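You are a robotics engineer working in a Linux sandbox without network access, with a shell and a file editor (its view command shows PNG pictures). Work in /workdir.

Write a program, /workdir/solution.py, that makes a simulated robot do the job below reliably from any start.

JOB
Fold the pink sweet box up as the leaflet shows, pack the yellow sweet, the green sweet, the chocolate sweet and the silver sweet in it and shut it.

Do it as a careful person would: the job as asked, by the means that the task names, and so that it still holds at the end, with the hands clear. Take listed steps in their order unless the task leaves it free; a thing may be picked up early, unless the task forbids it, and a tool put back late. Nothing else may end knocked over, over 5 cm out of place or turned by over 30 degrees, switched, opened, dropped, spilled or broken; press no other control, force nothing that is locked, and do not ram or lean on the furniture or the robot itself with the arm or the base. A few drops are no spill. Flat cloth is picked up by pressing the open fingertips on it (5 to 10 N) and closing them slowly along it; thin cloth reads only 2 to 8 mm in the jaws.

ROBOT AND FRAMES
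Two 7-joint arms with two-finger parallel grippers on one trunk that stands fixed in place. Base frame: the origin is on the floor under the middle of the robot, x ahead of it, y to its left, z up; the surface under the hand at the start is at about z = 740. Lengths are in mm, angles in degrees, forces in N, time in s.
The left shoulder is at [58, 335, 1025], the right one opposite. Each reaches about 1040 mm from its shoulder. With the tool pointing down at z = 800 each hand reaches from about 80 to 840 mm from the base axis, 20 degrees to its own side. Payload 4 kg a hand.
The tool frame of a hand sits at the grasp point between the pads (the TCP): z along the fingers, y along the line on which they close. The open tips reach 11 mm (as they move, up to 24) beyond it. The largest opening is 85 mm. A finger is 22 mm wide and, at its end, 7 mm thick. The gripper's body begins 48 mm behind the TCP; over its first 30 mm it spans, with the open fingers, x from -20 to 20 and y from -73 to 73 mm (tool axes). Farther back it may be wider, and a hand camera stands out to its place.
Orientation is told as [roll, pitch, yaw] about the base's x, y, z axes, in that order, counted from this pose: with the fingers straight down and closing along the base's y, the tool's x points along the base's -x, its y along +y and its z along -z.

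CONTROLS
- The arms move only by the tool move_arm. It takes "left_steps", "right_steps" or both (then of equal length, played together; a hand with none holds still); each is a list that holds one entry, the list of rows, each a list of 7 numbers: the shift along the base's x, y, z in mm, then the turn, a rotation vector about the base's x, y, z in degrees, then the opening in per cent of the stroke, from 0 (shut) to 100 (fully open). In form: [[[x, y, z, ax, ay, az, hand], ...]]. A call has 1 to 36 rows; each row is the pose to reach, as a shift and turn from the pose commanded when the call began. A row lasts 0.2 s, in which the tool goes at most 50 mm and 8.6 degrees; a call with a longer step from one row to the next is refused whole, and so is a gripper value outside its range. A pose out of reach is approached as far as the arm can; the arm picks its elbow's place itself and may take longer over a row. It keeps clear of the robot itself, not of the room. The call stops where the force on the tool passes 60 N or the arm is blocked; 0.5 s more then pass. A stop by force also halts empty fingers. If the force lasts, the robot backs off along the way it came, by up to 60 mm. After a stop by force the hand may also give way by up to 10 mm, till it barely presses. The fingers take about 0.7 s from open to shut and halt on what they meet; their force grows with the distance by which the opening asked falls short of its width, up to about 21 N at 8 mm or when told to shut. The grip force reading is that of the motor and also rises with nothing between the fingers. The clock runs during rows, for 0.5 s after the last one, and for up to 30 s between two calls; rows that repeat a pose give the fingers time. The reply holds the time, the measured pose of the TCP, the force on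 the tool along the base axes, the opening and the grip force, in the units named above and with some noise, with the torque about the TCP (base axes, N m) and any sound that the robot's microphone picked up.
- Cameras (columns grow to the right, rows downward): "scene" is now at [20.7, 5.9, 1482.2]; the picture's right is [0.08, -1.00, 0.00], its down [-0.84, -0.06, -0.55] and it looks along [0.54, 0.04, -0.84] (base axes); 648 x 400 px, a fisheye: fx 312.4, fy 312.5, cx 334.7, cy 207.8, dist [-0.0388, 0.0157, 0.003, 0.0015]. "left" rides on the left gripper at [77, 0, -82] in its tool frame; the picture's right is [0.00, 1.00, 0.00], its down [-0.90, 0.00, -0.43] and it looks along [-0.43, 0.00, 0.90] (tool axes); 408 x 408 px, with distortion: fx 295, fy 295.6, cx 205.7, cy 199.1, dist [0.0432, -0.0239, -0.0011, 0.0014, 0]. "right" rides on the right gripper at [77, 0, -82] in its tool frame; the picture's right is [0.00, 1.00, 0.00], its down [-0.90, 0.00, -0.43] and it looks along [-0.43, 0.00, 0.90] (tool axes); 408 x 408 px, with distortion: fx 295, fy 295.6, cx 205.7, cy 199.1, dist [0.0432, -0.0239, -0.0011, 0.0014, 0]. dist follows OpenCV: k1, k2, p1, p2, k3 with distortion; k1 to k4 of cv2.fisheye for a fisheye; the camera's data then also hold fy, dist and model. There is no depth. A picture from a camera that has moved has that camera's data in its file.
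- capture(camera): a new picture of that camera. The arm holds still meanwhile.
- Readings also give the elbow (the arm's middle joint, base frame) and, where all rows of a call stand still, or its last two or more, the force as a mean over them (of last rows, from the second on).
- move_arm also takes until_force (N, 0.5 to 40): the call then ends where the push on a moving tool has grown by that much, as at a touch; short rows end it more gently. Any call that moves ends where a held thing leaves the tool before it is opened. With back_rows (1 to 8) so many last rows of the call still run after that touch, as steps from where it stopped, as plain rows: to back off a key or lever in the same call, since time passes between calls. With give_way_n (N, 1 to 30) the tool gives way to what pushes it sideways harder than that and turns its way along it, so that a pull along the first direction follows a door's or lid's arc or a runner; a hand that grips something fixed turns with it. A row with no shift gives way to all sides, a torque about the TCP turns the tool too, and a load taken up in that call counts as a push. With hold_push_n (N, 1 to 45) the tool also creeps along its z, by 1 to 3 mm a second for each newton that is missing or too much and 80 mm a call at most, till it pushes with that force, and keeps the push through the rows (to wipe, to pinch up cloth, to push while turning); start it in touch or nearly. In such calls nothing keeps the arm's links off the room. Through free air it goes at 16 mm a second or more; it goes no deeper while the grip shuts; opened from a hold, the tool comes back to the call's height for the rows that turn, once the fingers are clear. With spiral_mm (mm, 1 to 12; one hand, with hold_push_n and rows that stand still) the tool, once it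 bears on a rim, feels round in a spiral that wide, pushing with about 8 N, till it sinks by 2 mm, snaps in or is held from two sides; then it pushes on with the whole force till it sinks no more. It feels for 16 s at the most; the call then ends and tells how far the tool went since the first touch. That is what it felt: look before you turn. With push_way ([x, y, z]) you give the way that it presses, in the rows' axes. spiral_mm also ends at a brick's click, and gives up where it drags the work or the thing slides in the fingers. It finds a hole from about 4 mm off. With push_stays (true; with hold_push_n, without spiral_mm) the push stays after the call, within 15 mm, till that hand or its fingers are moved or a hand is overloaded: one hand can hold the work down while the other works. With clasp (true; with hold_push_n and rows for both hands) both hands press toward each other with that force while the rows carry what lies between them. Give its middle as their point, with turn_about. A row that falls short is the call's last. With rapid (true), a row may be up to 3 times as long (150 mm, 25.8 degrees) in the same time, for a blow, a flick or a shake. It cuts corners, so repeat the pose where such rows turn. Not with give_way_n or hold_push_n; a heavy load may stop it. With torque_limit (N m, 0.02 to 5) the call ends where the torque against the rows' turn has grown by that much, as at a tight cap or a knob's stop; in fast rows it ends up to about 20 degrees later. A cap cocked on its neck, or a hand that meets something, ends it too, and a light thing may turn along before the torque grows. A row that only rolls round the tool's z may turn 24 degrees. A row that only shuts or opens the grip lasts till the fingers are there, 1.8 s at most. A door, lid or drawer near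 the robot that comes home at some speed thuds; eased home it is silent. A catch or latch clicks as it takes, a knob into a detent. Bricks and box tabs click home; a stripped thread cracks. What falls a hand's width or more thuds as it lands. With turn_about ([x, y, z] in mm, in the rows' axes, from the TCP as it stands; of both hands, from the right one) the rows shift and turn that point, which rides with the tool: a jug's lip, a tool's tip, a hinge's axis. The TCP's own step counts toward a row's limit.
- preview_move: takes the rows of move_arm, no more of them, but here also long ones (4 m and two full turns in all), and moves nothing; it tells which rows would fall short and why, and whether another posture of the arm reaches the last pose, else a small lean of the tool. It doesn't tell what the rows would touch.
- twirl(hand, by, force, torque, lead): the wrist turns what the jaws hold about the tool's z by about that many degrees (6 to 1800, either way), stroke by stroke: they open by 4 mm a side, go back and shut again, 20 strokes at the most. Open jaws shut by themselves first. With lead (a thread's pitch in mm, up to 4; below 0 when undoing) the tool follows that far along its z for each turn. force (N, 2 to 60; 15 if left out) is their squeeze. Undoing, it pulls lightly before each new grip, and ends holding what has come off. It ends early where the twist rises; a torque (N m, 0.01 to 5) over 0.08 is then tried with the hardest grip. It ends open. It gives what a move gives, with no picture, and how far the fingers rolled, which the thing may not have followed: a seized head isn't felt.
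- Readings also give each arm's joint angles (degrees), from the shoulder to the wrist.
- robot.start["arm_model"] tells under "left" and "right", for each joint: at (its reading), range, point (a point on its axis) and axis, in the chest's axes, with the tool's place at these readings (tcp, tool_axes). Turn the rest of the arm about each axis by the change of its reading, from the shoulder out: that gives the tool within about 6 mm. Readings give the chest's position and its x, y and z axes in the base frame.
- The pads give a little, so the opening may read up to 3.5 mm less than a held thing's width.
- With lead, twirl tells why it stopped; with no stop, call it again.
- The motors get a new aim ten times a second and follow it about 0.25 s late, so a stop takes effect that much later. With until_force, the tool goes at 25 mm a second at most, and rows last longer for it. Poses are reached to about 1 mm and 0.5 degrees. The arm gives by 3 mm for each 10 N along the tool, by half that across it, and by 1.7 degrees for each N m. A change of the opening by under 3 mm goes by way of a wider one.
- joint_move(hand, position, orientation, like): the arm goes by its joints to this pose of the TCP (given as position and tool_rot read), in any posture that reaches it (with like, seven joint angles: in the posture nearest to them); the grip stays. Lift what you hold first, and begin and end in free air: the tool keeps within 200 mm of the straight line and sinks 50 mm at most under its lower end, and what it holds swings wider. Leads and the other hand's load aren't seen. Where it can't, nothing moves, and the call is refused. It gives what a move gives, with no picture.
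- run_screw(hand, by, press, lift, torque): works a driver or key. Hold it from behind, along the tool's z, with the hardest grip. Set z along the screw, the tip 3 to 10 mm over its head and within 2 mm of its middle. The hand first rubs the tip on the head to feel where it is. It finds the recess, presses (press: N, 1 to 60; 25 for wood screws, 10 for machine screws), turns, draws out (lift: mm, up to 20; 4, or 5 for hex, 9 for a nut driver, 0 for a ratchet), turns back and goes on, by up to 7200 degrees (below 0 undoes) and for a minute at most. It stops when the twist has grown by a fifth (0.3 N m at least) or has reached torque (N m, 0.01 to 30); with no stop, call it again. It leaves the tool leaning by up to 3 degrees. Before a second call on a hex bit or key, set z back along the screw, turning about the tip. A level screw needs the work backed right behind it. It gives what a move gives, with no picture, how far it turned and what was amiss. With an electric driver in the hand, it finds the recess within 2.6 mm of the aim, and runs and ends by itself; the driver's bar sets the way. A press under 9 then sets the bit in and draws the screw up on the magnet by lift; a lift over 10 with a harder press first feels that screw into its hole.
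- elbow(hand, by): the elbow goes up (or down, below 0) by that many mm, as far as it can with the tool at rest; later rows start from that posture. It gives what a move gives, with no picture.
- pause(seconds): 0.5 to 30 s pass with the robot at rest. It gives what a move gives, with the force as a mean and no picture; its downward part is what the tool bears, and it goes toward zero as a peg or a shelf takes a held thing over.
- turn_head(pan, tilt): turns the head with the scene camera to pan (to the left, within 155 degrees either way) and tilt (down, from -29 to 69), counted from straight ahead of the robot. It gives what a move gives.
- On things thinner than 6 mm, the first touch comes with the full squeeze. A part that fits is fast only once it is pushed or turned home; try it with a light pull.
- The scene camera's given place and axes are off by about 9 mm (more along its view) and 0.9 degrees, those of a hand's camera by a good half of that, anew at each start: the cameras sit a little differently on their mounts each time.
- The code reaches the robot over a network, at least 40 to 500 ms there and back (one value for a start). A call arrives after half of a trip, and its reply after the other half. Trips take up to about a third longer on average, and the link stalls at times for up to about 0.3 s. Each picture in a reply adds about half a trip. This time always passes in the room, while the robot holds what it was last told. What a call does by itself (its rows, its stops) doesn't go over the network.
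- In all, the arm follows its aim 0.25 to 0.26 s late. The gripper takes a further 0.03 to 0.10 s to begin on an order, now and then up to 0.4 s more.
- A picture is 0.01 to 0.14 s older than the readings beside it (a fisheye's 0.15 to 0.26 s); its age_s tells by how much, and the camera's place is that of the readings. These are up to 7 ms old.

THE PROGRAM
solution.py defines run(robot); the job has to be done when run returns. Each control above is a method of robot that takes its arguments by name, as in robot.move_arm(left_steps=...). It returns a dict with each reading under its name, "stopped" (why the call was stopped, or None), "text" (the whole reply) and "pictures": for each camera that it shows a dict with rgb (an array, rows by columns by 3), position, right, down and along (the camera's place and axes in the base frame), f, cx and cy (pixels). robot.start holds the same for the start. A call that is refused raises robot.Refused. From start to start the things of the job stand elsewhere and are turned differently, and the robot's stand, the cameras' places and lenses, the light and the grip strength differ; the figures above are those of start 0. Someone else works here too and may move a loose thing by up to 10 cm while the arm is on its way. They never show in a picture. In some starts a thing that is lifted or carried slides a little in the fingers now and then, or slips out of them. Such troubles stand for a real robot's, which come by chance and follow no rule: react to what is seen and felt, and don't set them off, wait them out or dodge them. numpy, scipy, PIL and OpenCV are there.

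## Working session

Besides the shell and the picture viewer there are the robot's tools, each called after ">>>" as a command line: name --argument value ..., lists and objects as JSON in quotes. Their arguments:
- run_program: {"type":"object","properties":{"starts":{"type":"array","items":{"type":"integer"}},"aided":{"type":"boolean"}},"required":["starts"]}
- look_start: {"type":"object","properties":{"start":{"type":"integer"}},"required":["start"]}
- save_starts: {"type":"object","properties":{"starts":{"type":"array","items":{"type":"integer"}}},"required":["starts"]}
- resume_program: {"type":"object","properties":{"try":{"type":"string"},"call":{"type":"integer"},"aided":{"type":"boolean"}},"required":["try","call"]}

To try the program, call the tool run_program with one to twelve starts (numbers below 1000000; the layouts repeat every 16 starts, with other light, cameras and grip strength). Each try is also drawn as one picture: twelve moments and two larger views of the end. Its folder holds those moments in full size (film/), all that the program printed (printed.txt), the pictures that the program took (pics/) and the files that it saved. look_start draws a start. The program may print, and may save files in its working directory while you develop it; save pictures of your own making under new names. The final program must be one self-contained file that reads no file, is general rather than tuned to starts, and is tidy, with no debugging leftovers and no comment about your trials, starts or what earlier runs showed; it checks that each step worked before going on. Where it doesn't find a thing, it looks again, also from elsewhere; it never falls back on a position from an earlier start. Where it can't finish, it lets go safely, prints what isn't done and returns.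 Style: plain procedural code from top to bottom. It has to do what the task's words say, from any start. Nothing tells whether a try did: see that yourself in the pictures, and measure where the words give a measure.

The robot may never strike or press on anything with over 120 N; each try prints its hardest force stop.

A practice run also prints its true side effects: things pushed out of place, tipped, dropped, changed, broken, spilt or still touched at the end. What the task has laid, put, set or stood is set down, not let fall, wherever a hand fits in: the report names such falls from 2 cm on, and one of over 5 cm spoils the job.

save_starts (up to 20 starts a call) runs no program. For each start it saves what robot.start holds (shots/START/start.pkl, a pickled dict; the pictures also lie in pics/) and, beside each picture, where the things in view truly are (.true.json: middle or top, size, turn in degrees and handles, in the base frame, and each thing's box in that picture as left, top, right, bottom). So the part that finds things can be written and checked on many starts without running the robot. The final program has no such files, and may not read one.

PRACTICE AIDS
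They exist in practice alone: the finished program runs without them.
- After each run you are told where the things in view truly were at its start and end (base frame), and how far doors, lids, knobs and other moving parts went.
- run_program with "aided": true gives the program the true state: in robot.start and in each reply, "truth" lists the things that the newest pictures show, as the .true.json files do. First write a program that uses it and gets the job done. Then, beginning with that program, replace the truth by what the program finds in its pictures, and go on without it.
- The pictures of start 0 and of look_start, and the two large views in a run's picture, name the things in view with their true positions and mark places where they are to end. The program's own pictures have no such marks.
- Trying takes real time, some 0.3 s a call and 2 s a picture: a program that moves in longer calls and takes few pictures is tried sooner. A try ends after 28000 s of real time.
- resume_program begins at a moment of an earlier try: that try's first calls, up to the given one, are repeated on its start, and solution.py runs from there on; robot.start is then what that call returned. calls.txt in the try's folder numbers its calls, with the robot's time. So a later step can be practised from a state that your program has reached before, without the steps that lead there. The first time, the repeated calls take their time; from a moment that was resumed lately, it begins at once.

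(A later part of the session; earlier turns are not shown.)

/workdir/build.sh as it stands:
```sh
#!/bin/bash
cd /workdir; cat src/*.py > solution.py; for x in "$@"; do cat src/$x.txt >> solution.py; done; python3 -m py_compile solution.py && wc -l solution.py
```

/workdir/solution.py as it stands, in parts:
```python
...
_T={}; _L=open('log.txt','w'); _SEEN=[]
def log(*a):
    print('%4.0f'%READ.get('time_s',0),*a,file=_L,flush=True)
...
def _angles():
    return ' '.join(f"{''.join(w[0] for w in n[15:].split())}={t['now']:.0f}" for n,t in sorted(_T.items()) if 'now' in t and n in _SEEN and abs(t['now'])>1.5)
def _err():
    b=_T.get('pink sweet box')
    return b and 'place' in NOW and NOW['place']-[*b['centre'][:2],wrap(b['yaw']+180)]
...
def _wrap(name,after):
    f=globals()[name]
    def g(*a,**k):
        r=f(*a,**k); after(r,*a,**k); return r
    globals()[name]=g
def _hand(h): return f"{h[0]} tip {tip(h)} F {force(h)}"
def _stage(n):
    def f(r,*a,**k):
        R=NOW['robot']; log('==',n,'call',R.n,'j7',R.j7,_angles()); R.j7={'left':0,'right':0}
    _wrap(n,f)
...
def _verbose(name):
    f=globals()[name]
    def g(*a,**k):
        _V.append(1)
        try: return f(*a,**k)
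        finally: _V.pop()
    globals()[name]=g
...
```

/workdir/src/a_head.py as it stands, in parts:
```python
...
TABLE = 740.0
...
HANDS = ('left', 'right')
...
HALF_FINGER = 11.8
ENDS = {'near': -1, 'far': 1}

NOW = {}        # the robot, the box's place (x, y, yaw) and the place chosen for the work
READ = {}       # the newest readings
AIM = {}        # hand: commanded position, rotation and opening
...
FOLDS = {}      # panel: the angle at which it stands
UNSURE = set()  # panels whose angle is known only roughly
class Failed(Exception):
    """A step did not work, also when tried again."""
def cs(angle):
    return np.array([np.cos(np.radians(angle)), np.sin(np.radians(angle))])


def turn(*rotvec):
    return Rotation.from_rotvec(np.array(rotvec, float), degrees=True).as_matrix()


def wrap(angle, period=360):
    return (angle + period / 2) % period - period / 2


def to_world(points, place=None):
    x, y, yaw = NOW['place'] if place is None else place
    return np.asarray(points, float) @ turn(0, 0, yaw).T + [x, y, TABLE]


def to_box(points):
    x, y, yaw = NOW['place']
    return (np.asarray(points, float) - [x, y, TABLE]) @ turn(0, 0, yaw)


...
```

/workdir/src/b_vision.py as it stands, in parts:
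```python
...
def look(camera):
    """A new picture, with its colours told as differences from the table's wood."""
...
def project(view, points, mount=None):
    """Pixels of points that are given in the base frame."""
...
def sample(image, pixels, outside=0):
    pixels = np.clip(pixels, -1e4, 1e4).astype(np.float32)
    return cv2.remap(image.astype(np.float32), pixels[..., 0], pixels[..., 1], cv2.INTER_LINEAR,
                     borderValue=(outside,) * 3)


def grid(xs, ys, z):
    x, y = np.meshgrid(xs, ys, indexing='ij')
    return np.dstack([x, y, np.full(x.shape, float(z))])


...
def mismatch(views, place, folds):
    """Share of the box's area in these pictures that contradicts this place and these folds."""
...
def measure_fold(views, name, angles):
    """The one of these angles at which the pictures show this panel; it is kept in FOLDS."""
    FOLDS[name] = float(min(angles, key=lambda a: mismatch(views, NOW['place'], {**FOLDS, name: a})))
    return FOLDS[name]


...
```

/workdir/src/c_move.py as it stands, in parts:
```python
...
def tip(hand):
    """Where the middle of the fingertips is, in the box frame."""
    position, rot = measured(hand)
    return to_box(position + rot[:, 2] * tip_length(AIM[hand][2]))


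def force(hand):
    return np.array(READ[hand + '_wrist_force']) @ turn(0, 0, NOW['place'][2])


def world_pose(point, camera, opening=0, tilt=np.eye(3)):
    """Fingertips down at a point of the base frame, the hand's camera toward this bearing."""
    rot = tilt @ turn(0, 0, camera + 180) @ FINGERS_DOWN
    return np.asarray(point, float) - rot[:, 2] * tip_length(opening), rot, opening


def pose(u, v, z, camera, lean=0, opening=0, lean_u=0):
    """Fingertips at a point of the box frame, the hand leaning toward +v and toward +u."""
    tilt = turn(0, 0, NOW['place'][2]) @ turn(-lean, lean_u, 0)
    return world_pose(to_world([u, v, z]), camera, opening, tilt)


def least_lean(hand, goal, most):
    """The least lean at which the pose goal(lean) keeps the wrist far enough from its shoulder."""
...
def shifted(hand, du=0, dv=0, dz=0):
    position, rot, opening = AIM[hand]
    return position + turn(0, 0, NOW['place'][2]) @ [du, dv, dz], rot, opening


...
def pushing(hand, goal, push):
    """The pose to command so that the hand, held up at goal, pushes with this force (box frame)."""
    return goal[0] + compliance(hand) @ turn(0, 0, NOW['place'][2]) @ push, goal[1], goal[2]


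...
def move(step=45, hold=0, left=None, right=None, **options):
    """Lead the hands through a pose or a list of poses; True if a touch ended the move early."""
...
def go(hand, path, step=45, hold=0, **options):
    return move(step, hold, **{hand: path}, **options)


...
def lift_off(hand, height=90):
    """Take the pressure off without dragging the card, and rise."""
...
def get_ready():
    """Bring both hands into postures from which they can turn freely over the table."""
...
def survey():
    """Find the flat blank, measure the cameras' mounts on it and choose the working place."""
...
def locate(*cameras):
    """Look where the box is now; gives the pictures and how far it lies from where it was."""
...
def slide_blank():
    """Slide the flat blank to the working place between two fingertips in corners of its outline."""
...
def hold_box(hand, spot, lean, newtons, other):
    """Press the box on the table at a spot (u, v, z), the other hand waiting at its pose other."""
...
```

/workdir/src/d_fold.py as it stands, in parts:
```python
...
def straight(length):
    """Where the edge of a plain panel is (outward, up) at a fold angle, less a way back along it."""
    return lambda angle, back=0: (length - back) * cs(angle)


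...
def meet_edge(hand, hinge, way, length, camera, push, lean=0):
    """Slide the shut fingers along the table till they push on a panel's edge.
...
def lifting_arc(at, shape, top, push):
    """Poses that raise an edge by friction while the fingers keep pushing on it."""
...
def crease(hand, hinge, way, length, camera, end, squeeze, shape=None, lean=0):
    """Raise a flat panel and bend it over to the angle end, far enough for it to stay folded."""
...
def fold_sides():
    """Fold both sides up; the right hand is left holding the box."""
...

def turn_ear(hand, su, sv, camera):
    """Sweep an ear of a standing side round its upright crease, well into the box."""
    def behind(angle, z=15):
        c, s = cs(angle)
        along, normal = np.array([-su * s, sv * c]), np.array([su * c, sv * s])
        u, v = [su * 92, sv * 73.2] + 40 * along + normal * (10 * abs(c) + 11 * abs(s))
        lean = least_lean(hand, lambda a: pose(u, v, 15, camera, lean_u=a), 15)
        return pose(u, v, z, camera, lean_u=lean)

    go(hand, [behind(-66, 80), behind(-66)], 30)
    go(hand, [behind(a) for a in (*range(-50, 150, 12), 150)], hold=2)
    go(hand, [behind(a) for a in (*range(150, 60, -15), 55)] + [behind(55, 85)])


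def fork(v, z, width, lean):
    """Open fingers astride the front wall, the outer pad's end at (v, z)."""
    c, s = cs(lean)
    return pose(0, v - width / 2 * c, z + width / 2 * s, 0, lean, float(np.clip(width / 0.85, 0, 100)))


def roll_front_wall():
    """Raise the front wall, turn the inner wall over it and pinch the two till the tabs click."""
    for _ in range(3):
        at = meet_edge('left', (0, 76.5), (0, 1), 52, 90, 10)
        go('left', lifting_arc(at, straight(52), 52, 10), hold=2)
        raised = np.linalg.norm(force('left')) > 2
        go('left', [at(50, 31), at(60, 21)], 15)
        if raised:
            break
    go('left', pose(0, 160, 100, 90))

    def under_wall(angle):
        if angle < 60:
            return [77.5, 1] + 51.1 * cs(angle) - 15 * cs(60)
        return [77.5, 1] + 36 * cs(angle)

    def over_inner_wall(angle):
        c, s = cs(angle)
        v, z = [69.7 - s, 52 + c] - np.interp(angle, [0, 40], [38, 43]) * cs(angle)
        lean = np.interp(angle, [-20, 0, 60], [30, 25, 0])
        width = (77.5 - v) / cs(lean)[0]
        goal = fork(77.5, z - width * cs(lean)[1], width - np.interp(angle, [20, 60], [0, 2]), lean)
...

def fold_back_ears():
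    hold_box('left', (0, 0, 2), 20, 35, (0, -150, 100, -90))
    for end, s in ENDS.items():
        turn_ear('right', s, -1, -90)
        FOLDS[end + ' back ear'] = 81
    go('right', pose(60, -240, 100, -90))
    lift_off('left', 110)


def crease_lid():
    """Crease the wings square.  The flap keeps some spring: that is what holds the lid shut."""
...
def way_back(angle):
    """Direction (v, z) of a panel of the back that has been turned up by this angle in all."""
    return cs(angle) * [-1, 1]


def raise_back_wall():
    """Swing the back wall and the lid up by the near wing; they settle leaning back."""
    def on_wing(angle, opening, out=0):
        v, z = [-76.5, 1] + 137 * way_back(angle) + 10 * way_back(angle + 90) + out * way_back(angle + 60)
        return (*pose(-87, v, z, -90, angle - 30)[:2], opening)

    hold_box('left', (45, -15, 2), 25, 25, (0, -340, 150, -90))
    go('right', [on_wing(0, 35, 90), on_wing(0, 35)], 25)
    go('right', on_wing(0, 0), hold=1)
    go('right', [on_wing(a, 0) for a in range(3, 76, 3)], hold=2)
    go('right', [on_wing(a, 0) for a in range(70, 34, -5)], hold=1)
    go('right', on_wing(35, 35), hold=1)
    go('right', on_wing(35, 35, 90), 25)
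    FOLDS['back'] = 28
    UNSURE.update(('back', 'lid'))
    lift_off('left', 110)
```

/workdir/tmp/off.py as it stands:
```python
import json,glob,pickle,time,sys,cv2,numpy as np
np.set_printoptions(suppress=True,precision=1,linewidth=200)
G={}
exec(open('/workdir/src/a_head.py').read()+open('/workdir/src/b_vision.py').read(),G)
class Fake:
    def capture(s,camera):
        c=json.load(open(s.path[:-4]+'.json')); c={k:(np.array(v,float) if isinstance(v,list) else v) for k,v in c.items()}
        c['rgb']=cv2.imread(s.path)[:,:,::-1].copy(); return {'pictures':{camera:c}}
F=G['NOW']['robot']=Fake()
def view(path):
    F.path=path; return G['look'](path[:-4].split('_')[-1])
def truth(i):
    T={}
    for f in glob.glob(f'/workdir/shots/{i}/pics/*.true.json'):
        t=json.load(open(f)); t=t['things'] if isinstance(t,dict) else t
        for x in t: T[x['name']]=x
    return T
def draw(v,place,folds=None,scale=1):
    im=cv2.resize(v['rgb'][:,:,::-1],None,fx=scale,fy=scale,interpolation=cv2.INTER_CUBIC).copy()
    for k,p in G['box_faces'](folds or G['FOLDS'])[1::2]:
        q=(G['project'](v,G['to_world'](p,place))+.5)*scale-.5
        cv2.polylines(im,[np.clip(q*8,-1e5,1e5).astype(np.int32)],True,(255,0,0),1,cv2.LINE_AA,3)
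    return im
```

View /workdir/tmp/a.png

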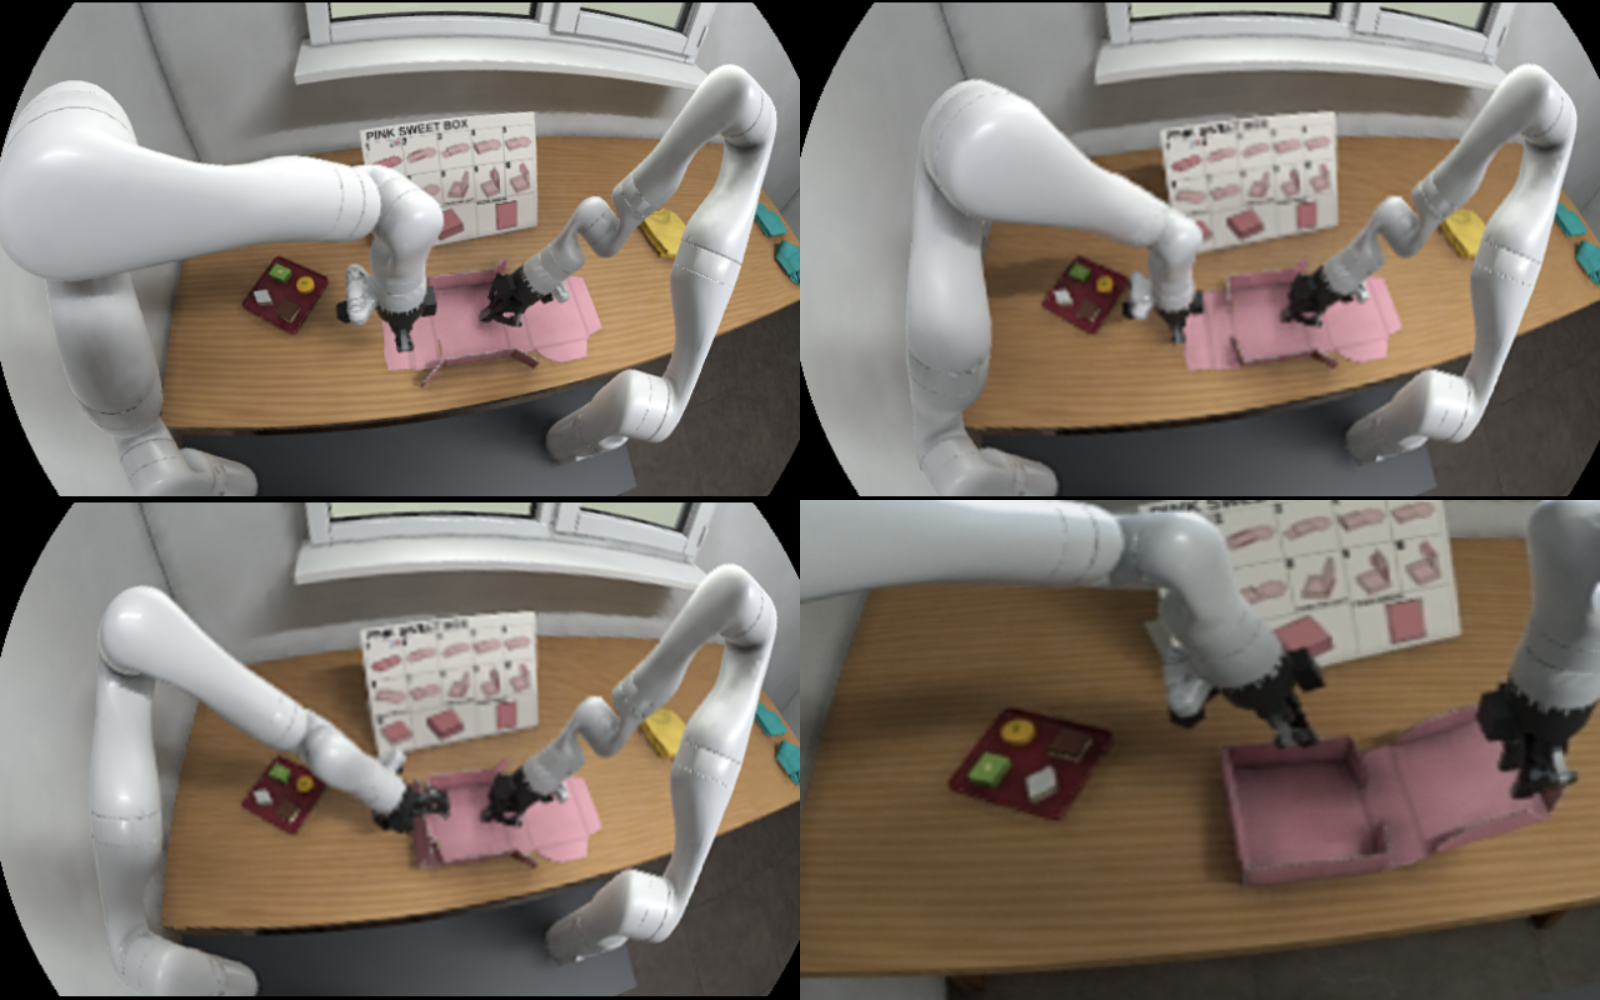

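```bash
cd /workdir; python3 - <<'EOF'
import cv2,numpy as np,glob,json
exec(open('tmp/off.py').read())
ims=[]
def ortho(v,c):
    g=G['grid'](np.arange(120,-120,-1)+c[0],np.arange(120,-120,-1)+c[1],762)
    return G['sample'](v['rgb'][:,:,::-1],G['project'](v,g)).astype(np.uint8)
for i in (0,3,5,9,12,14):
    v=view(f'shots/{i}/pics/000_scene.png'); T=truth(i)
    if 'sweets tray' in T: ims.append(ortho(v,T['sweets tray']['centre']))
for i in range(16):
    try: v=view(f'shots/{i}/pics/000_left.png')
    except Exception: continue
    T=truth(i)
    if 'sweets tray' not in T: continue
    c=np.array(T['sweets tray']['centre']); p=G['project'](v,c)
    if 40<p[0]<370 and 30<p[1]<300 and len(ims)<12: ims.append(ortho(v,c))
while len(ims)%6: ims.append(ims[0]*0)
cv2.imwrite('tmp/a.png',np.vstack([np.hstack(ims[i:i+6]) for i in range(0,len(ims),6)]))
for i in range(16):
    T=truth(i); t=T.get('sweets tray'); print(i,t and (t['centre'],t['yaw']),[(n[:3],T[n]['yaw']) for n in T if n.endswith('sweet')])
print(truth(0)['silver sweet'],truth(0)['green sweet'])
EOF
```

```text
0 ([445.0, 175.0, 746.0], 150.0) [('yel', 150.0), ('gre', 150.0), ('cho', 150.0), ('sil', 150.0)]
1 None [('yel', 132.0), ('gre', 132.0), ('cho', 132.0), ('sil', 132.0)]
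2 ([417.0, 197.0, 746.0], -99.0) [('yel', -99.0), ('gre', -99.0), ('cho', -99.0), ('sil', -99.0)]
3 ([420.0, 162.0, 746.0], -19.0) [('yel', -19.0), ('gre', -19.0), ('cho', -19.0), ('sil', -19.0)]
4 ([400.0, 226.0, 746.0], 160.0) [('yel', 160.0), ('gre', 160.0), ('cho', 160.0), ('sil', 160.0)]
5 ([365.0, 200.0, 746.0], 84.0) [('yel', 84.0), ('gre', 84.0), ('cho', 84.0), ('sil', 84.0)]
6 ([433.0, 326.0, 746.0], -46.0) [('yel', -46.0), ('gre', -46.0), ('cho', -46.0), ('sil', -46.0)]
7 ([489.0, 214.0, 746.0], 57.0) [('yel', 57.0), ('gre', 57.0), ('cho', 57.0), ('sil', 57.0)]
8 None [('yel', 146.0), ('gre', 146.0), ('cho', 146.0), ('sil', 146.0)]
9 ([473.0, 121.0, 746.0], 27.0) [('yel', 27.0), ('gre', 27.0), ('cho', 27.0), ('sil', 27.0)]
10 ([491.0, 342.0, 746.0], -71.0) [('yel', -71.0), ('gre', -71.0), ('cho', -71.0), ('sil', -71.0)]
11 None [('yel', 15.0), ('gre', 15.0), ('cho', 15.0), ('sil', 15.0)]
12 ([587.0, 165.0, 746.0], 153.0) [('yel', 153.0), ('gre', 153.0), ('cho', 153.0), ('sil', 153.0)]
13 ([542.0, 230.0, 746.0], -133.0) [('yel', -133.0), ('gre', -133.0), ('cho', -133.0), ('sil', -133.0)]
14 ([425.0, 280.0, 746.0], 100.0) [('yel', 100.0), ('gre', 100.0), ('cho', 100.0), ('sil', 100.0)]
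15 ([466.0, 203.0, 746.0], -108.0) [('yel', -108.0), ('gre', -108.0), ('cho', -108.0), ('sil', -108.0)]
{'name': 'silver sweet', 'centre': [395.0, 162.0, 752.0], 'size': [55.0, 37.0, 17.0], 'yaw': 150.0, 'tilt': 0, 'foot_top_z': [744.0, 761.0], 'box': [65, 43, 104, 94]} {'name': 'green sweet', 'centre': [431.0, 226.0, 753.0], 'size': [46.0, 34.0, 18.0], 'yaw': 150.0, 'tilt': 0, 'foot_top_z': [744.0, 762.0], 'box': [125, 78, 172, 132]}
```

View /workdir/tmp/a.png

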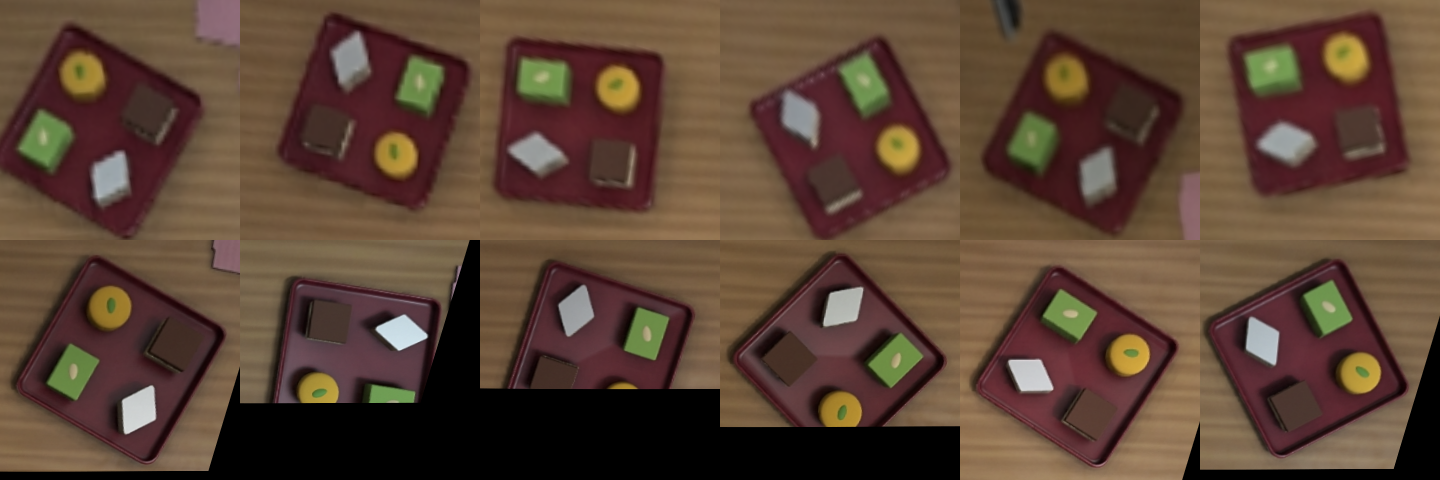

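```bash
cd /workdir; python3 - <<'EOF'
s=open('src/a_head.py').read()
s=s.replace('''NOW = {} ''','''# Name: outline of the top (it is gripped along y), the turns that tell it apart, how far down
# its sides have the colour of its top, and its place in the box.
SWEETS = {
    'yellow': ([(21 * np.cos(a), 21 * np.sin(a)) for a in np.arange(24) * np.pi / 12], [90], 16, (33, -28)),
    'green': ([(-23, 17), (23, 17), (23, -17), (-23, -17)], range(-45, 135, 3), 18, (-33, -28)),
    'chocolate': ([(-20, 20), (20, 20), (20, -20), (-20, -20)], range(39, 129, 3), 5, (33, 26)),
    'silver': ([(-22.8, 15.4), (10.3, 15.4), (22.8, -15.4), (-10.3, -15.4)], range(-45, 135, 3), 0, (-33, 26))}

NOW = {} ''')
open('src/a_head.py','w').write(s)
s=open('src/b_vision.py').read()
s=s.rstrip('\n')+'''


def match_sweet(view, name, middle, radius):
    """How well (0 to 1), where (x, y) and at which turn a sweet shows within radius of middle."""
    outline, yaws, depth, _ = SWEETS[name]
    red, blue, light = view['colour'].transpose(2, 0, 1)
    coloured = {'yellow': (blue < -0.3) & (red > -0.25) & (light > -0.5),
                'green': (red < -0.28) & (blue < 0.05) & (light > -0.5),
                'chocolate': (red > -0.06) & (red < 0.3) & (blue > 0.04) & (blue < 0.31) & (abs(light + 0.8) < 0.6),
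                'silver': (red < -0.1) & (blue > 0.18) & (light > 0.1)}[name]
    cell = max(1, radius / 130)
    steps = np.arange(-radius, radius, cell)
    ground = grid(middle[0] + steps, middle[1] + steps, TABLE + 21)
    image = sample(coloured, project(view, ground))
    to_camera = view['position'] - [*middle[:2], TABLE]
    half = int(48 / cell)
    best = (0.0, np.array(middle[:2]), 90)
    for yaw in yaws:
        top = np.array(outline) @ turn(0, 0, yaw)[:2, :2].T
        corners = np.vstack([top, top + depth * to_camera[:2] / to_camera[2]])[:, ::-1] / cell + half
        inside = np.zeros((2 * half + 1,) * 2, np.uint8)
        cv2.fillConvexPoly(inside, cv2.convexHull((corners * 8).round().astype(np.int32)), 1, shift=3)
        around = (cv2.distanceTransform(1 - inside, cv2.DIST_L2, 5) < 9 / cell) & (inside == 0)
        score = cv2.filter2D(image, -1, inside / inside.sum() - around / around.sum())
        peak = np.unravel_index(score.argmax(), score.shape)
        if score[peak] > best[0]:
            best = (float(score[peak]), ground[peak][:2], yaw)
    return best

'''
open('src/b_vision.py','w').write(s+'\n')
EOF
cat > tmp/t2.py <<'EOF'
exec(open('/workdir/tmp/off.py').read())
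for i in range(16):
    T=truth(i); out=''
    for cam in ('scene','left'):
        v=view(f'shots/{i}/pics/000_{cam}.png'); out+=' | '
        for n in G['SWEETS']:
            t=T[n+' sweet']; c=np.array(t['centre']); p=G['project'](v,c)
            if cam=='left' and not(30<p[0]<380 and 30<p[1]<280): out+=' -'; continue
            s,q,y=G['match_sweet'](v,n,*(([450,100],450) if cam=='scene' else (c[:2]+20,130)))
            dy={'yellow':0,'green':G['wrap'](y-t['yaw'],180),'chocolate':G['wrap'](y-t['yaw'],90),'silver':G['wrap'](y-t['yaw'],180)}[n]
            out+=' %s %.2f %.0f'%(n[0],s,np.linalg.norm(q-c[:2]))+(' (%.0f)'%dy if cam=='left' and n!='yellow' else '')
    print(i,out)
EOF
time python3 tmp/t2.py
```

```text
0  |  y 0.78 25 g 0.76 26 c 0.81 21 s 0.85 22 |  y 0.78 7 g 0.87 6 (0) c 0.77 9 (0) s 0.89 6 (33)
1  |  y 0.72 34 g 0.70 29 c 0.72 27 s 0.81 27 |  y 0.77 1 g 0.79 3 (3) c 0.84 6 (0) s 0.90 5 (36)
2  |  y 0.70 22 g 0.66 18 c 0.76 20 s 0.84 19 |  - - c 0.91 3 (0) s 0.94 3 (33)
3  |  y 0.69 19 g 0.70 24 c 0.78 19 s 0.84 19 |  - g 0.86 5 (1) - s 0.93 3 (37)
4  |  y 0.77 5 g 0.73 7 c 0.79 6 s 0.86 4 |  y 0.83 11 - - -
5  |  y 0.79 23 g 0.72 27 c 0.76 19 s 0.83 22 |  - g 0.80 3 (3) - -
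6  |  y 0.79 4 g 0.74 5 c 0.71 5 s 0.80 9 |  - g 0.80 5 (1) c 0.95 2 (1) s 0.92 3 (37)
7  |  y 0.74 11 g 0.72 11 c 0.75 11 s 0.81 10 |  y 0.69 4 g 0.73 3 (3) c 0.90 3 (0) s 0.93 4 (36)
8  |  y 0.75 17 g 0.76 19 c 0.70 19 s 0.80 15 |  y 0.74 7 g 0.79 5 (1) c 0.82 6 (1) s 0.88 5 (31)
9  |  y 0.72 9 g 0.75 11 c 0.72 10 s 0.84 14 |  y 0.73 9 g 0.72 8 (9) c 0.94 10 (3) s 0.95 9 (33)
10  |  y 0.69 12 g 0.71 9 c 0.76 15 s 0.75 9 |  - - c 0.89 4 (-1) -
11  |  y 0.74 12 g 0.70 10 c 0.84 19 s 0.82 14 |  - g 0.77 2 (-6) - -
12  |  y 0.76 4 g 0.71 2 c 0.79 8 s 0.79 4 |  y 0.76 6 g 0.79 3 (3) c 0.86 7 (0) s 0.90 7 (36)
13  |  y 0.76 10 g 0.71 10 c 0.78 8 s 0.84 10 |  y 0.76 1 g 0.78 3 (-2) c 0.81 1 (-2) s 0.87 2 (34)
14  |  y 0.79 24 g 0.76 23 c 0.72 17 s 0.81 23 |  y 0.80 4 g 0.86 4 (2) - -
15  |  y 0.81 11 g 0.73 10 c 0.72 6 s 0.85 8 |  y 0.81 2 g 0.87 1 (0) c 0.92 4 (0) s 0.93 1 (33)
real	0m47.295s
user	0m44.550s
sys	0m0.506s
```

```bash
cd /workdir; grep -n "^def \|^SWEETS" src/a_head.py src/b_vision.py | tail -8; grep -n "b,l" runs/050_start13/printed.txt | cut -c1-260 | head -30
```

```text
src/b_vision.py:51:def silhouette(view, outlines):
src/b_vision.py:58:def edge_matches(view, faces, place, reach):
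src/b_vision.py:90:def fit_box(views, place, reaches=(12, 6, 4), calibrate=False):
src/b_vision.py:118:def mismatch(views, place, folds):
src/b_vision.py:131:def measure_fold(views, name, angles):
src/b_vision.py:137:def search_box(view, yaws):
src/b_vision.py:162:def working_place(view):
src/b_vision.py:181:def match_sweet(view, name, middle, radius):
9:over b,l=90 60 r tip [-22.9   5.6 102.3] F [-0.7 -0.2  1.1] | bw=90 llw=94 l=60 lf=52 rlw=90 | box 472 -128 -178 t0
10:left on b,l=89 61 l tip [ 27.   77.3 107.8] F [0.7 0.5 0.6] | r tip [-22.4   5.8 101.7] F [1.  0.2 0.6] | bw=90 llw=94 l=61 lf=56 rlw=90 | box 472 -128 -178 t0
11:backstop b,l=90 60 l tip [ 27.   77.6 107.9] F [0.8 1.1 2.1] | r tip [  0.4 -89.1  29.4] F [ 0.4 -2.2  0.7] | bw=90 llw=94 l=60 lf=61 rlw=90 | box 471 -127 -179 t0
12:folded b,l=90 67 l tip [25.  70.9 82.5] F [0.7 4.7 2.6] | r tip [ -2.2 -87.7  31. ] F [-0.7 -3.4  1.5] | bw=89 llw=94 l=67 lf=101 rlw=90 | box 469 -125 -179 t0
16:set b,l=90 67 l tip [24.  74.5 82.5] F [0.  2.8 1.2] | r tip [ -1.8 -87.2  30.7] F [-0.9 -3.3 -0.2] | bw=89 llw=94 l=67 lf=94 rlw=90 | box 469 -125 -178 t0
17:entry b,l=90 74 l tip [24.2 76.1 67. ] F [0.8 2.4 1.6] | r tip [ -1.6 -87.5  30.6] F [-0.5 -2.9  0.1] | bw=89 llw=94 l=74 lf=97 rlw=90 | box 469 -125 -179 t0
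18:landed b,l=90 79 l tip [24.6 77.8 53.6] F [0.9 2.  0.9] | r tip [ -2.7 -87.6  30.7] F [-0.1 -1.1 -0.3] | bw=89 llw=94 l=79 lf=96 rlw=90 | box 469 -125 -179 t0
19:easing b,l=88 81 l tip [23.5 81.4 53.2] F [ 0.1 -0.   1.4] | r tip [ -2.7 -87.4  30.8] F [0.3 0.2 0.3] | bw=86 llw=94 l=81 lf=93 rlw=90 | box 468 -122 -179 t0
20:off b,l=88 81 l tip [ 25.  100.4  60.8] F [-0.  -0.2  0.2] | r tip [ -2.7 -87.4  30.7] F [ 0.1 -1.   0.6] | bw=86 llw=94 l=81 lf=93 rlw=90 | box 468 -122 -179 t0
21:above b,l=88 81 r tip [ -2.7 -87.4  30.7] F [0.1 0.2 0.2] | bw=86 llw=94 l=81 lf=93 rlw=90 | box 468 -122 -179 t0
22:pressed b,l=90 95 l tip [-1.  40.5 51. ] F [-0.   1.6  1.1] | r tip [ -2.7 -87.4  30.8] F [ 0.3 -0.4 -0.1] | bw=88 llw=93 l=95 lf=83 rlw=90 | box 468 -121 -179 t0
23:right away b,l=90 95 l tip [-0.7 39.9 51.1] F [0.3 0.9 0.1] | llw=93 l=95 lf=83 rlw=90 | box 468 -121 -179 t0
24:free b,l=90 95 r tip [  -1.6 -147.3  150.9] F [-0.5  0.5 -0.7] | bw=88 llw=93 l=95 lf=83 rlw=90 | box 468 -121 -179 t0
25:wait b,l=90 95 r tip [  -1.6 -147.3  150.9] F [-0.5  0.5 -0.7] | bw=88 llw=93 l=95 lf=83 rlw=90 | box 468 -121 -179 t0
26:wait b,l=90 95 r tip [  -1.6 -147.3  150.9] F [-0.5  0.5 -0.7] | bw=88 llw=93 l=95 lf=83 rlw=90 | box 468 -121 -179 t0
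```

```bash
cd /workdir; python3 - <<'EOF'
s=open('src/d_fold.py').read()
a=s.index('def roll_front_wall():'); b=s.index('def fold_back_ears():')
s=s[:a]+'''def lift_front_wall():
    """Bend the front wall up far enough for a finger to get under it."""
    for _ in range(3):
        at = meet_edge('left', (0, 76.5), (0, 1), 52, 90, 10)
        go('left', lifting_arc(at, straight(52), 52, 10), hold=2)
        raised = np.linalg.norm(force('left')) > 2
        go('left', [at(50, 31), at(60, 21)], 15)
        if raised:
            return
    raise Failed('the front wall could not be raised')


def roll_front_wall(start):
    """Raise the front wall from the angle start with one finger and turn the inner wall down with the other."""
    def under_wall(angle):
        if angle < 60:
            return [77.5, 1] + 51.1 * cs(angle) - 15 * cs(60)
        return [77.5, 1] + 36 * cs(angle)

    def over_inner_wall(angle):
        c, s = cs(angle)
        v, z = [69.7 - s, 52 + c] - np.interp(angle, [0, 40, 65], [38, 43, 45]) * cs(angle)
        lean = np.interp(angle, [-20, 0, 60], [30, 25, 0])
        width = (77.5 - v) / cs(lean)[0]
        return pushing('left', fork(77.5, z - width * cs(lean)[1], width, lean), [0, -2, -4 * c])

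    v, z = under_wall(start)
    go('left', pose(0, 160, 110, 90))
    go('left', [fork(v + 30, 95, 85, 30), fork(v + 25, 45, 85, 30), fork(v + 8, z + 1.5, 85, 30)], 25)
    go('left', [pushing('left', fork(*under_wall(a), 85, 30), [0, -4, 0]) for a in range(start, 91, 5)], hold=1)
    go('left', [over_inner_wall(a) for a in range(-20, 66, 5)], 8, hold=1)


def pinch_front_wall():
    """Pinch the inner wall at its lower edge and draw it up a little, till its tabs get to their slots."""
    for low in (10, 9, 8):
        go('left', fork(77.5, low, 28, 0), 8, hold=2)
        go('left', shifted('left', dz=np.clip(low - tip('left')[2], -6, 2)), hold=1)
        for v, rise in ((69, 0), (71, 3), (72, 6), (73, 9), (74, 11)):
            go('left', pose(0, v, low + rise, 0), hold=3)
            if READ['left_gripper_width'] < 11:
                break
        if READ['left_gripper_width'] < 11:
            go('left', pose(0, 73, 14, 0), hold=2)
            break
    go('left', pose(0, 73, 15, 0, 0, 45), hold=2)
    go('left', pose(0, 73, 110, 0, 0, 45))


def fold_front():
    locate('left')
    for end, s in ENDS.items():
        turn_ear('left', s, 1, 90)
        FOLDS[end + ' front ear'] = 85
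    go('left', pose(0, 200, 60, 90))
    crease('left', (0, 127.6), (0, 1), 54.9, 90, 178, 10, hooked)
    lift_front_wall()
    FOLDS.update({'top': 84, 'inner': 96, 'near side': 90, 'far side': 90, 'near front ear': 90, 'far front ear': 90})
    for start in (20, 40, 40):
        roll_front_wall(start)
        pinch_front_wall()
        if measure_fold([look('scene'), look('left')], 'front', (25, 50, 70, 90)) == 90:
            break
    else:
        raise Failed('the front wall did not lock')
    UNSURE.intersection_update({'near back ear', 'far back ear'})
    lift_off('right')


'''+s[b:]

a=s.index('    go(hand, [behind(-66, 80), behind(-66)], 30)'); b=s.index('def fork(')
s=s[:a]+'''    for _ in range(3):
        go(hand, [behind(-66, 80), behind(-66)], 30)
        go(hand, [behind(a) for a in (*range(-50, 150, 12), 150)], hold=3)
        felt = np.linalg.norm(force(hand))
        go(hand, [behind(a) for a in (*range(150, 60, -15), 55)] + [behind(55, 85)])
        if felt > 1.2:
            return
        locate(hand)
    raise Failed('an ear could not be turned in')


'''+s[b:]

a=s.index("    hold_box('left', (45, -15, 2), 25, 25")
s=s[:a]+'''    UNSURE.update(('back', 'lid'))
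    for _ in range(3):
        hold_box('left', (45, -15, 2), 25, 25, (0, -340, 150, -90))
        start = FOLDS.get('back', 0)
        go('right', [on_wing(start, 35, 90), on_wing(start, 35)], 25)
        go('right', on_wing(start, 0), hold=1)
        go('right', [on_wing(a, 0) for a in np.arange(75, start, -3)[::-1]], hold=2)
        go('right', [on_wing(a, 0) for a in range(70, 34, -5)], hold=1)
        go('right', on_wing(35, 35), hold=1)
        go('right', on_wing(35, 35, 90), 25)
        go('right', pose(0, -400, 250, -90))
        lift_off('left', 110)
        if measure_fold([look('scene'), look('right')], 'back', range(0, 50, 2)) > 18:
            return
    raise Failed('the back wall could not be raised')


'''
open('src/d_fold.py','w').write(s)
EOF
cat > src/e_pack.py <<'EOF'
# ---------------------------------------------------------------- packing

def look_down(spot, height=150):
    go('left', world_pose([*spot[:2], TABLE + height], 90, 100))
    return look('left')


def find_sweet(name, hint):
    """Place (x, y) and turn of a sweet: near the hint, else wherever a wider look shows it."""
    for lookout in ((480, 220), (480, -120), (400, 420), (650, 100)):
        if hint is not None:
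            score, spot, yaw = match_sweet(look_down(hint), name, hint, 130)
            if score > 0.55:
                return spot, yaw
        views = [look_down(lookout, 330), look('scene')]
        score, hint, _ = max((match_sweet(view, name, (500, 100), 400) for view in views), key=lambda m: m[0])
        if score < 0.4:
            hint = None
    raise Failed('the %s sweet was not found' % name)


def pick_sweet(name, spot, yaw):
    """Grip a sweet low down, gently, and lift it; False if it isn't in the fingers afterwards."""
    outline, yaws = SWEETS[name][:2]
    width = 2 * max(y for _, y in outline)
    wide, tight = (width + 16) / 0.85, (width - 7) / 0.85
    for _ in range(3):
        go('left', [world_pose([*spot, TABLE + z], yaw, wide) for z in (120, 75)], hold=1)
        score, seen, turned = match_sweet(look('left'), name, spot, 130)
        if score < 0.5:
            return False
        twist = wrap(turned - yaw, 3 * len(yaws))
        moved = np.linalg.norm(seen - spot) + abs(twist) / 2
        spot, yaw = seen, turned if moved > 10 else yaw + twist
        if moved <= 10:
            break
    go('left', world_pose([*spot, TABLE + 32], yaw, wide))
    if go('left', world_pose([*spot, TABLE + 9], yaw, wide), 5, until_force=5) and tip('left')[2] > 12:
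        go('left', shifted('left', dz=90))
        return False
    go('left', (*AIM['left'][:2], tight), hold=3)
    NOW['carrying'] = True
    return carry(shifted('left', dz=66))


def carry(path):
    """Move the left hand with its sweet; False if the sweet is not or no longer in the fingers."""
    try:
        go('left', path, 30)
    except Failed:
        if 'left the tool' not in READ['text']:
            raise
        NOW['carrying'] = False
    if READ['left_gripper_width'] < AIM['left'][2] * 0.85 + 1.5:
        NOW['carrying'] = False
    return NOW['carrying']


def set_down():
    """Lower the sweet till it rests on something, let go and rise."""
    go('left', shifted('left', dz=-tip('left')[2]), 5, until_force=3)
    NOW['carrying'] = False
    go('left', (*AIM['left'][:2], min(100, READ['left_gripper_width'] / 0.85 + 15)), hold=2)
    go('left', shifted('left', dz=100), 25)


def in_box(view, name):
    score, spot, _ = match_sweet(view, name, NOW['place'], 130)
    u, v, _ = to_box([*spot, TABLE])
    return score > 0.45 and abs(u) < 72 and abs(v + 2) < 54


def pack_sweet(name):
    hint = None
    for _ in range(5):
        if not pick_sweet(name, *(found := find_sweet(name, hint))):
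            hint = to_world(tip('left'))
            go('left', shifted('left', dz=60))
            continue
        u, v = SWEETS[name][3]
        held = AIM['left'][2]
        if carry(pose(u, v, 75, 90, 0, held)):
            locate('left')
            if carry([pose(u, v, z, 90, 0, held) for z in (75, 22)]):
                set_down()
                if in_box(look_down(NOW['place']), name):
                    return
        hint = to_world(tip('left'))
        go('left', shifted('left', dz=60))
    raise Failed('the %s sweet could not be packed' % name)


def pack_sweets():
    for name in SWEETS:
        pack_sweet(name)
    for _ in range(3):
        view = look_down(NOW['place'])
        missing = [name for name in SWEETS if not in_box(view, name)]
        if not missing:
            return
        pack_sweet(missing[0])
    raise Failed('not all sweets are in the box')


EOF
cat > src/f_shut.py <<'EOF'
# ---------------------------------------------------------------- shutting the lid

def lid_point(back, lid, along):
    return [-76.5, 1] + 51.1 * way_back(back) + along * way_back(back + lid)


def on_lid(back, lid, along, lean, gap=0, u=0, camera=-90):
    """Shut fingers with their nearer edge on the outside of the lid."""
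    normal, across = way_back(back + lid - 90), cs(-lean)
    edge = HALF_FINGER * np.clip(6 * normal @ across, -1, 1) * across
    return pose(u, *(lid_point(back, lid, along) + normal * (1 + gap) + edge), camera, lean)


def on_flap(lid, flap, gap=0):
    """Shut fingers with their rear edge on the outside of the flap, the back wall being upright."""
    point = lid_point(90, lid, 143.8) + 18 * way_back(90 + lid + flap) + (1 + gap) * way_back(lid + flap)
    return pose(25, *(point + HALF_FINGER * cs(-25)), 90, 25)


def measure_lid():
    """Find the box and the angles at which its back wall and its lid stand."""
    move(left=pose(0, 130, 200, 90), right=pose(0, -330, 250, -90))
    views = [look(camera) for camera in ('scene', *HANDS)]
    pairs = [(back, lid) for back in range(20, 91, 10) for lid in range(-10, 96, 15)]
    back, lid = min(pairs, key=lambda p: mismatch(views, NOW['place'], {**FOLDS, 'back': p[0], 'lid': p[1]}))
    for step in (4, 2):
        pairs = [(back + i * step, lid + j * step) for i in range(-2, 3) for j in range(-2, 3)]
        back, lid = min(pairs, key=lambda p: mismatch(views, NOW['place'], {**FOLDS, 'back': p[0], 'lid': p[1]}))
    FOLDS.update(back=back, lid=lid)
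    return back, lid


def push_lid_over(back, lid):
    """The right hand brings the back wall upright and the lid over; the left takes it by the flap."""
    def behind(back, lid, gap=0):
        along, lean, u = (np.interp(back + lid, [30, end], span)
                          for end, span in ((90, [120, 105]), (153, [-50, -20]), (90, [0, -25])))
        return on_lid(back, lid, along, lean, gap, u)

    hold_box('left', (0, 73, 49), 42, 15, (0, -360, 200, -90, -30))
    position, rot, _ = behind(back, lid, 18)
    go('right', [(position - 90 * rot[:, 2], rot, 0), (position, rot, 0), behind(back, lid)], 25)
    go('right', [behind(b, lid) for b in np.arange(back, 90, 5)]
       + [behind(90, a) for a in (*np.arange(lid, 63, 4), 63)], hold=1)
    lift_off('left', 70)
    go('left', [shifted('left', dv=50), shifted('left', dv=50, dz=80), on_flap(62, 52, 25), on_flap(62, 53, 8)], 20)
    go('left', on_flap(62, 54), 4, hold=1)


def tuck_flap():
    """With the right hand behind the back wall, bend the flap and guide it in behind the front wall."""
    go('right', [on_lid(90, 63, 105, -20, 25, -25), pose(0, -115, 130, -90, -10), pose(0, -115, 30, -90, -10),
                 pose(0, -100, 30, -90)], 25)
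    go('right', pose(0, -90, 30, -90), 5, hold=1)
    flaps = np.arange(58, 99, 4)
    move(left=[pushing('left', on_flap(np.interp(a, [54, 102], [62, 69]), a), [0, *way_back(66 + a) * (50 - a) / 9])
               for a in flaps],
         right=[pushing('right', AIM['right'], [0, (a - 54) / 10, 0]) for a in flaps], hold=1)
    for _ in range(4):
        excess = tip('left')[1] - tip('right')[1] - HALF_FINGER * (1 + cs(25)[0]) - 139
        if abs(excess) < 0.7:
            break
        go('left', shifted('left', dv=-0.9 * excess), hold=2)
    go('left', shifted('left', dv=0.8, dz=68 - tip('left')[2]), 3, hold=1)
    go('left', shifted('left', dv=3, dz=-19), 3, until_force=4)
    go('left', shifted('left', dv=5, dz=-0.5), 1.5, hold=1)
    go('left', [shifted('left', dv=8, dz=1), shifted('left', dv=18, dz=8)], 2)


def press_lid():
    go('left', [pose(25, 100, 110, 90, 20), on_lid(90, 75, 128, 15, 15, camera=90)], 20)
    go('left', on_lid(90, 77, 128, 15, camera=90), 15)
    go('left', on_lid(90, 91, 128, 15, camera=90), 4, hold=1, until_force=10)
    go('right', [shifted('right', dv=-20), shifted('right', dv=-60, dz=130)], 20)
    go('left', shifted('left', dz=30), 3)
    go('left', shifted('left', dv=60, dz=100))


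def shut_lid():
    for _ in range(4):
        back, lid = measure_lid()
        if back > 80 and lid > 82:
            return
        push_lid_over(back, lid)
        tuck_flap()
        press_lid()
    raise Failed('the lid did not stay shut')


EOF
cat > src/z_run.py <<'EOF'
def run(robot):
    NOW['robot'] = robot
    READ.update(robot.start)
    get_ready()
    survey()
    slide_blank()
    fold_sides()
    fold_front()
    fold_back_ears()
    crease_lid()
    raise_back_wall()
    pack_sweets()
    shut_lid()
EOF
python3 - <<'EOF'
s=open('/workdir/src/debug.txt').read()
s=s.replace("'crease_lid','raise_back_wall'): _stage(_n)","'crease_lid','raise_back_wall','pack_sweets','shut_lid'): _stage(_n)")
s=s.replace("_wrap('turn_ear',lambda r,*a:log('  ear',_angles()))","""_wrap('turn_ear',lambda r,*a:log('  ear',_angles()))
def _sw(n): t=_T.get(n+' sweet'); return t and (np.array(t['centre']),t['yaw'],t.get('tilt'))
_wrap('match_sweet',lambda r,v,n,m,rad:log('  match',NOW['robot'].n,v['camera'],n,rad,'%.2f'%r[0],'yaw',r[2],'err',_sw(n) and r[1]-_sw(n)[0][:2]))
_wrap('pick_sweet',lambda r,n,*a:log('  picked',n,r,'w',READ['left_gripper_width'],'f',READ['left_gripper_force'],_hand('left'),_sw(n)))
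_wrap('pack_sweet',lambda r,n:log('  packed',n,to_box(_sw(n)[0]),_sw(n)[1:]))
_wrap('measure_fold',lambda r,v,n,a:log('  fold',n,r,_angles()))
_wrap('measure_lid',lambda r:log('  lid',r,_angles(),_err()))""")
open('/workdir/src/debug.txt','w').write(s)
EOF
cat > src/x1.txt <<'EOF'
for _n in ('pinch_front_wall','push_lid_over','tuck_flap','press_lid','set_down'): _verbose(_n)
EOF
./build.sh debug x1
```

```text
1097 solution.py
```

>>> run_program --starts '[7]' --aided true

```text
start 7: the program ran to its end; ended at 178 s after 83 calls; force stops 0; side effects: sweet box is still touched; picture: runs/056_start7/film.png
truly, at the start (base frame, mm): pink sweet box middle [405.0, -164.0, 741.0], turned -171.0 degrees; yellow sweet middle [500.0, 163.0, 753.0], turned 57.0 degrees; pink sweet box inside top [405.0, -166.0, 743.0], turned -171.0 degrees; green sweet middle [540.0, 225.0, 753.0], turned 57.0 degrees; chocolate sweet middle [438.0, 204.0, 753.0], turned 57.0 degrees; silver sweet middle [478.0, 266.0, 752.0], turned 57.0 degrees; pink sweet box front wall middle [390.0, -63.0, 741.0], turned to -0.0 degrees (shut 90.0, open 0.0); pink sweet box left front ear middle [505.0, -45.0, 741.0], turned to -0.0 degrees (shut 90.0, open 0.0); pink sweet box left side middle [521.0, -147.0, 741.0], turned to 0.0 degrees (shut 90.0, open 0.0); sweets tray middle [489.0, 214.0, 746.0], turned 57.0 degrees; pink sweet box wall top middle [385.0, -35.0, 741.0], turned to -0.0 degrees (shut 90.0, open 0.0); pink sweet box inner wall middle [381.0, -7.0, 741.0], turned to -0.0 degrees (shut 90.0, open 0.0); sweet box leaflet middle [676.0, -214.0, 873.0], turned -85.0 degrees; pink sweet box back wall middle [421.0, -265.0, 741.0], turned to -0.0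 degrees (shut 90.0, open 0.0); pink sweet box left back ear middle [536.0, -247.0, 741.0], turned to 0.0 degrees (shut 90.0, open 0.0); pink sweet box right front ear middle [274.0, -81.0, 741.0], turned to -0.0 degrees (shut 90.0, open 0.0)
truly, at the end (base frame, mm): pink sweet box middle [361.0, -186.0, 741.0], turned 179.0 degrees; yellow sweet middle [500.0, 163.0, 753.0], turned 57.0 degrees; pink sweet box inside top [361.0, -187.0, 743.0], turned 179.0 degrees; green sweet middle [540.0, 225.0, 753.0], turned 57.0 degrees; chocolate sweet middle [438.0, 204.0, 753.0], turned 57.0 degrees; silver sweet middle [478.0, 266.0, 752.0], turned 57.0 degrees; pink sweet box back wall middle [359.0, -288.0, 741.0], turned to 0.2 degrees (shut 90.0, open 0.0); pink sweet box right front ear middle [296.0, -109.0, 771.0], turned to 85.3 degrees (shut 90.0, open 0.0); pink sweet box left side middle [454.0, -187.0, 767.0], turned to 85.5 degrees (shut 90.0, open 0.0); pink sweet box right side middle [266.0, -185.0, 767.0], turned to 82.6 degrees (shut 90.0, open 0.0); pink sweet box left back ear middle [471.0, -283.0, 765.0], turned to -38.7 degrees (shut 90.0, open 0.0); pink sweet box right back ear middle [247.0, -280.0, 764.0], turned to -38.5 degrees (shut 90.0, open 0.0); pink sweet box front wall middle [362.0, -83.0, 742.0], turned to -0.0 degrees (shut 90.0, open 0.0); pink sweet box wall top middle [362.0, -55.0, 742.0], turned to -0.0 degrees (shut 90.0, open 0.0); pink sweet box inner wall middle [363.0, -26.0, 742.0], turned to 0.0 degrees (shut 90.0, open 0.0); pink sweet box lid middle [358.0, -385.0, 742.0], turned to -0.2 degrees (shut 90.0, open 0.0)
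truly, parts that move: pink sweet box front wall turns from 90 (shut) to 0 (open) degrees: -0 at the start, -0 to -0 on the way, -0 at the end; pink sweet box left front ear turns from 90 (shut) to 0 (open) degrees: -0 at the start, -78.8 to -0 on the way, -38.8 at the end; pink sweet box left side turns from 90 (shut) to 0 (open) degrees: 0 at the start, 0 to 161.5 on the way, 85.5 at the end; pink sweet box wall top turns from 90 (shut) to 0 (open) degrees: -0 at the start, -0 to -0 on the way, -0 at the end; pink sweet box inner wall turns from 90 (shut) to 0 (open) degrees: -0 at the start, -0 to -0 on the way, 0 at the end; pink sweet box back wall turns from 90 (shut) to 0 (open) degrees: -0 at the start, -0 to 0.2 on the way, 0.2 at the end; pink sweet box left back ear turns from 90 (shut) to 0 (open) degrees: 0 at the start, -78.9 to 0 on the way, -38.7 at the end; pink sweet box right front ear turns from 90 (shut) to 0 (open) degrees: -0 at the start, -78.9 to 150.6 on the way, 85.3 at the end
FAILED an ear could not be turned in
```

```bash
cd /workdir; python3 - <<'EOF'
s=open('src/d_fold.py').read()
a=s.index('def turn_ear('); b=s.index('def fork(')
s=s[:a]+'''def turn_ear(hand, end, wall):
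    """Sweep an ear of a standing side round its upright crease, well into the box."""
    su, sv = ENDS[end], 1 if wall == 'front' else -1

    def behind(angle, z=15):
        c, s = cs(angle)
        along, normal = np.array([-su * s, sv * c]), np.array([su * c, sv * s])
        u, v = [su * 92, sv * 73.2] + 40 * along + normal * (10 * abs(c) + 11 * abs(s))
        lean = least_lean(hand, lambda a: pose(u, v, 15, 90 * sv, lean_u=a), 15)
        return pose(u, v, z, 90 * sv, lean_u=lean)

    for _ in range(3):
        go(hand, [behind(-66, 80), behind(-66)], 30)
        go(hand, [behind(a) for a in (*range(-50, 150, 12), 150)], hold=2)
        go(hand, [behind(a) for a in (*range(150, 60, -15), 55)] + [behind(55, 110)])
        if measure_fold([look('scene'), look(hand)], '%s %s ear' % (end, wall), (81, -37)) > 0:
            return
        locate(hand)
    raise Failed('the %s %s ear could not be turned in' % (end, wall))


'''+s[b:]
s=s.replace('''    for end, s in ENDS.items():
        turn_ear('left', s, 1, 90)
        FOLDS[end + ' front ear'] = 85
''','''    for end in ENDS:
        turn_ear('left', end, 'front')
''').replace('''    for end, s in ENDS.items():
        turn_ear('right', s, -1, -90)
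        FOLDS[end + ' back ear'] = 81
''','''    for end in ENDS:
        turn_ear('right', end, 'back')
''')
open('src/d_fold.py','w').write(s)
s=open('src/debug.txt').read()
s=s.replace("_wrap('turn_ear',lambda r,*a:log('  ear',_angles()))\n","")
s=s.replace("log('  fold',n,r,_angles())","log('  fold',n,r,[round(float(mismatch(v,NOW['place'],{**FOLDS,n:x})),3) for x in a][:6],_angles())")
open('src/debug.txt','w').write(s)
EOF
./build.sh debug x1
```

```text
1095 solution.py
```

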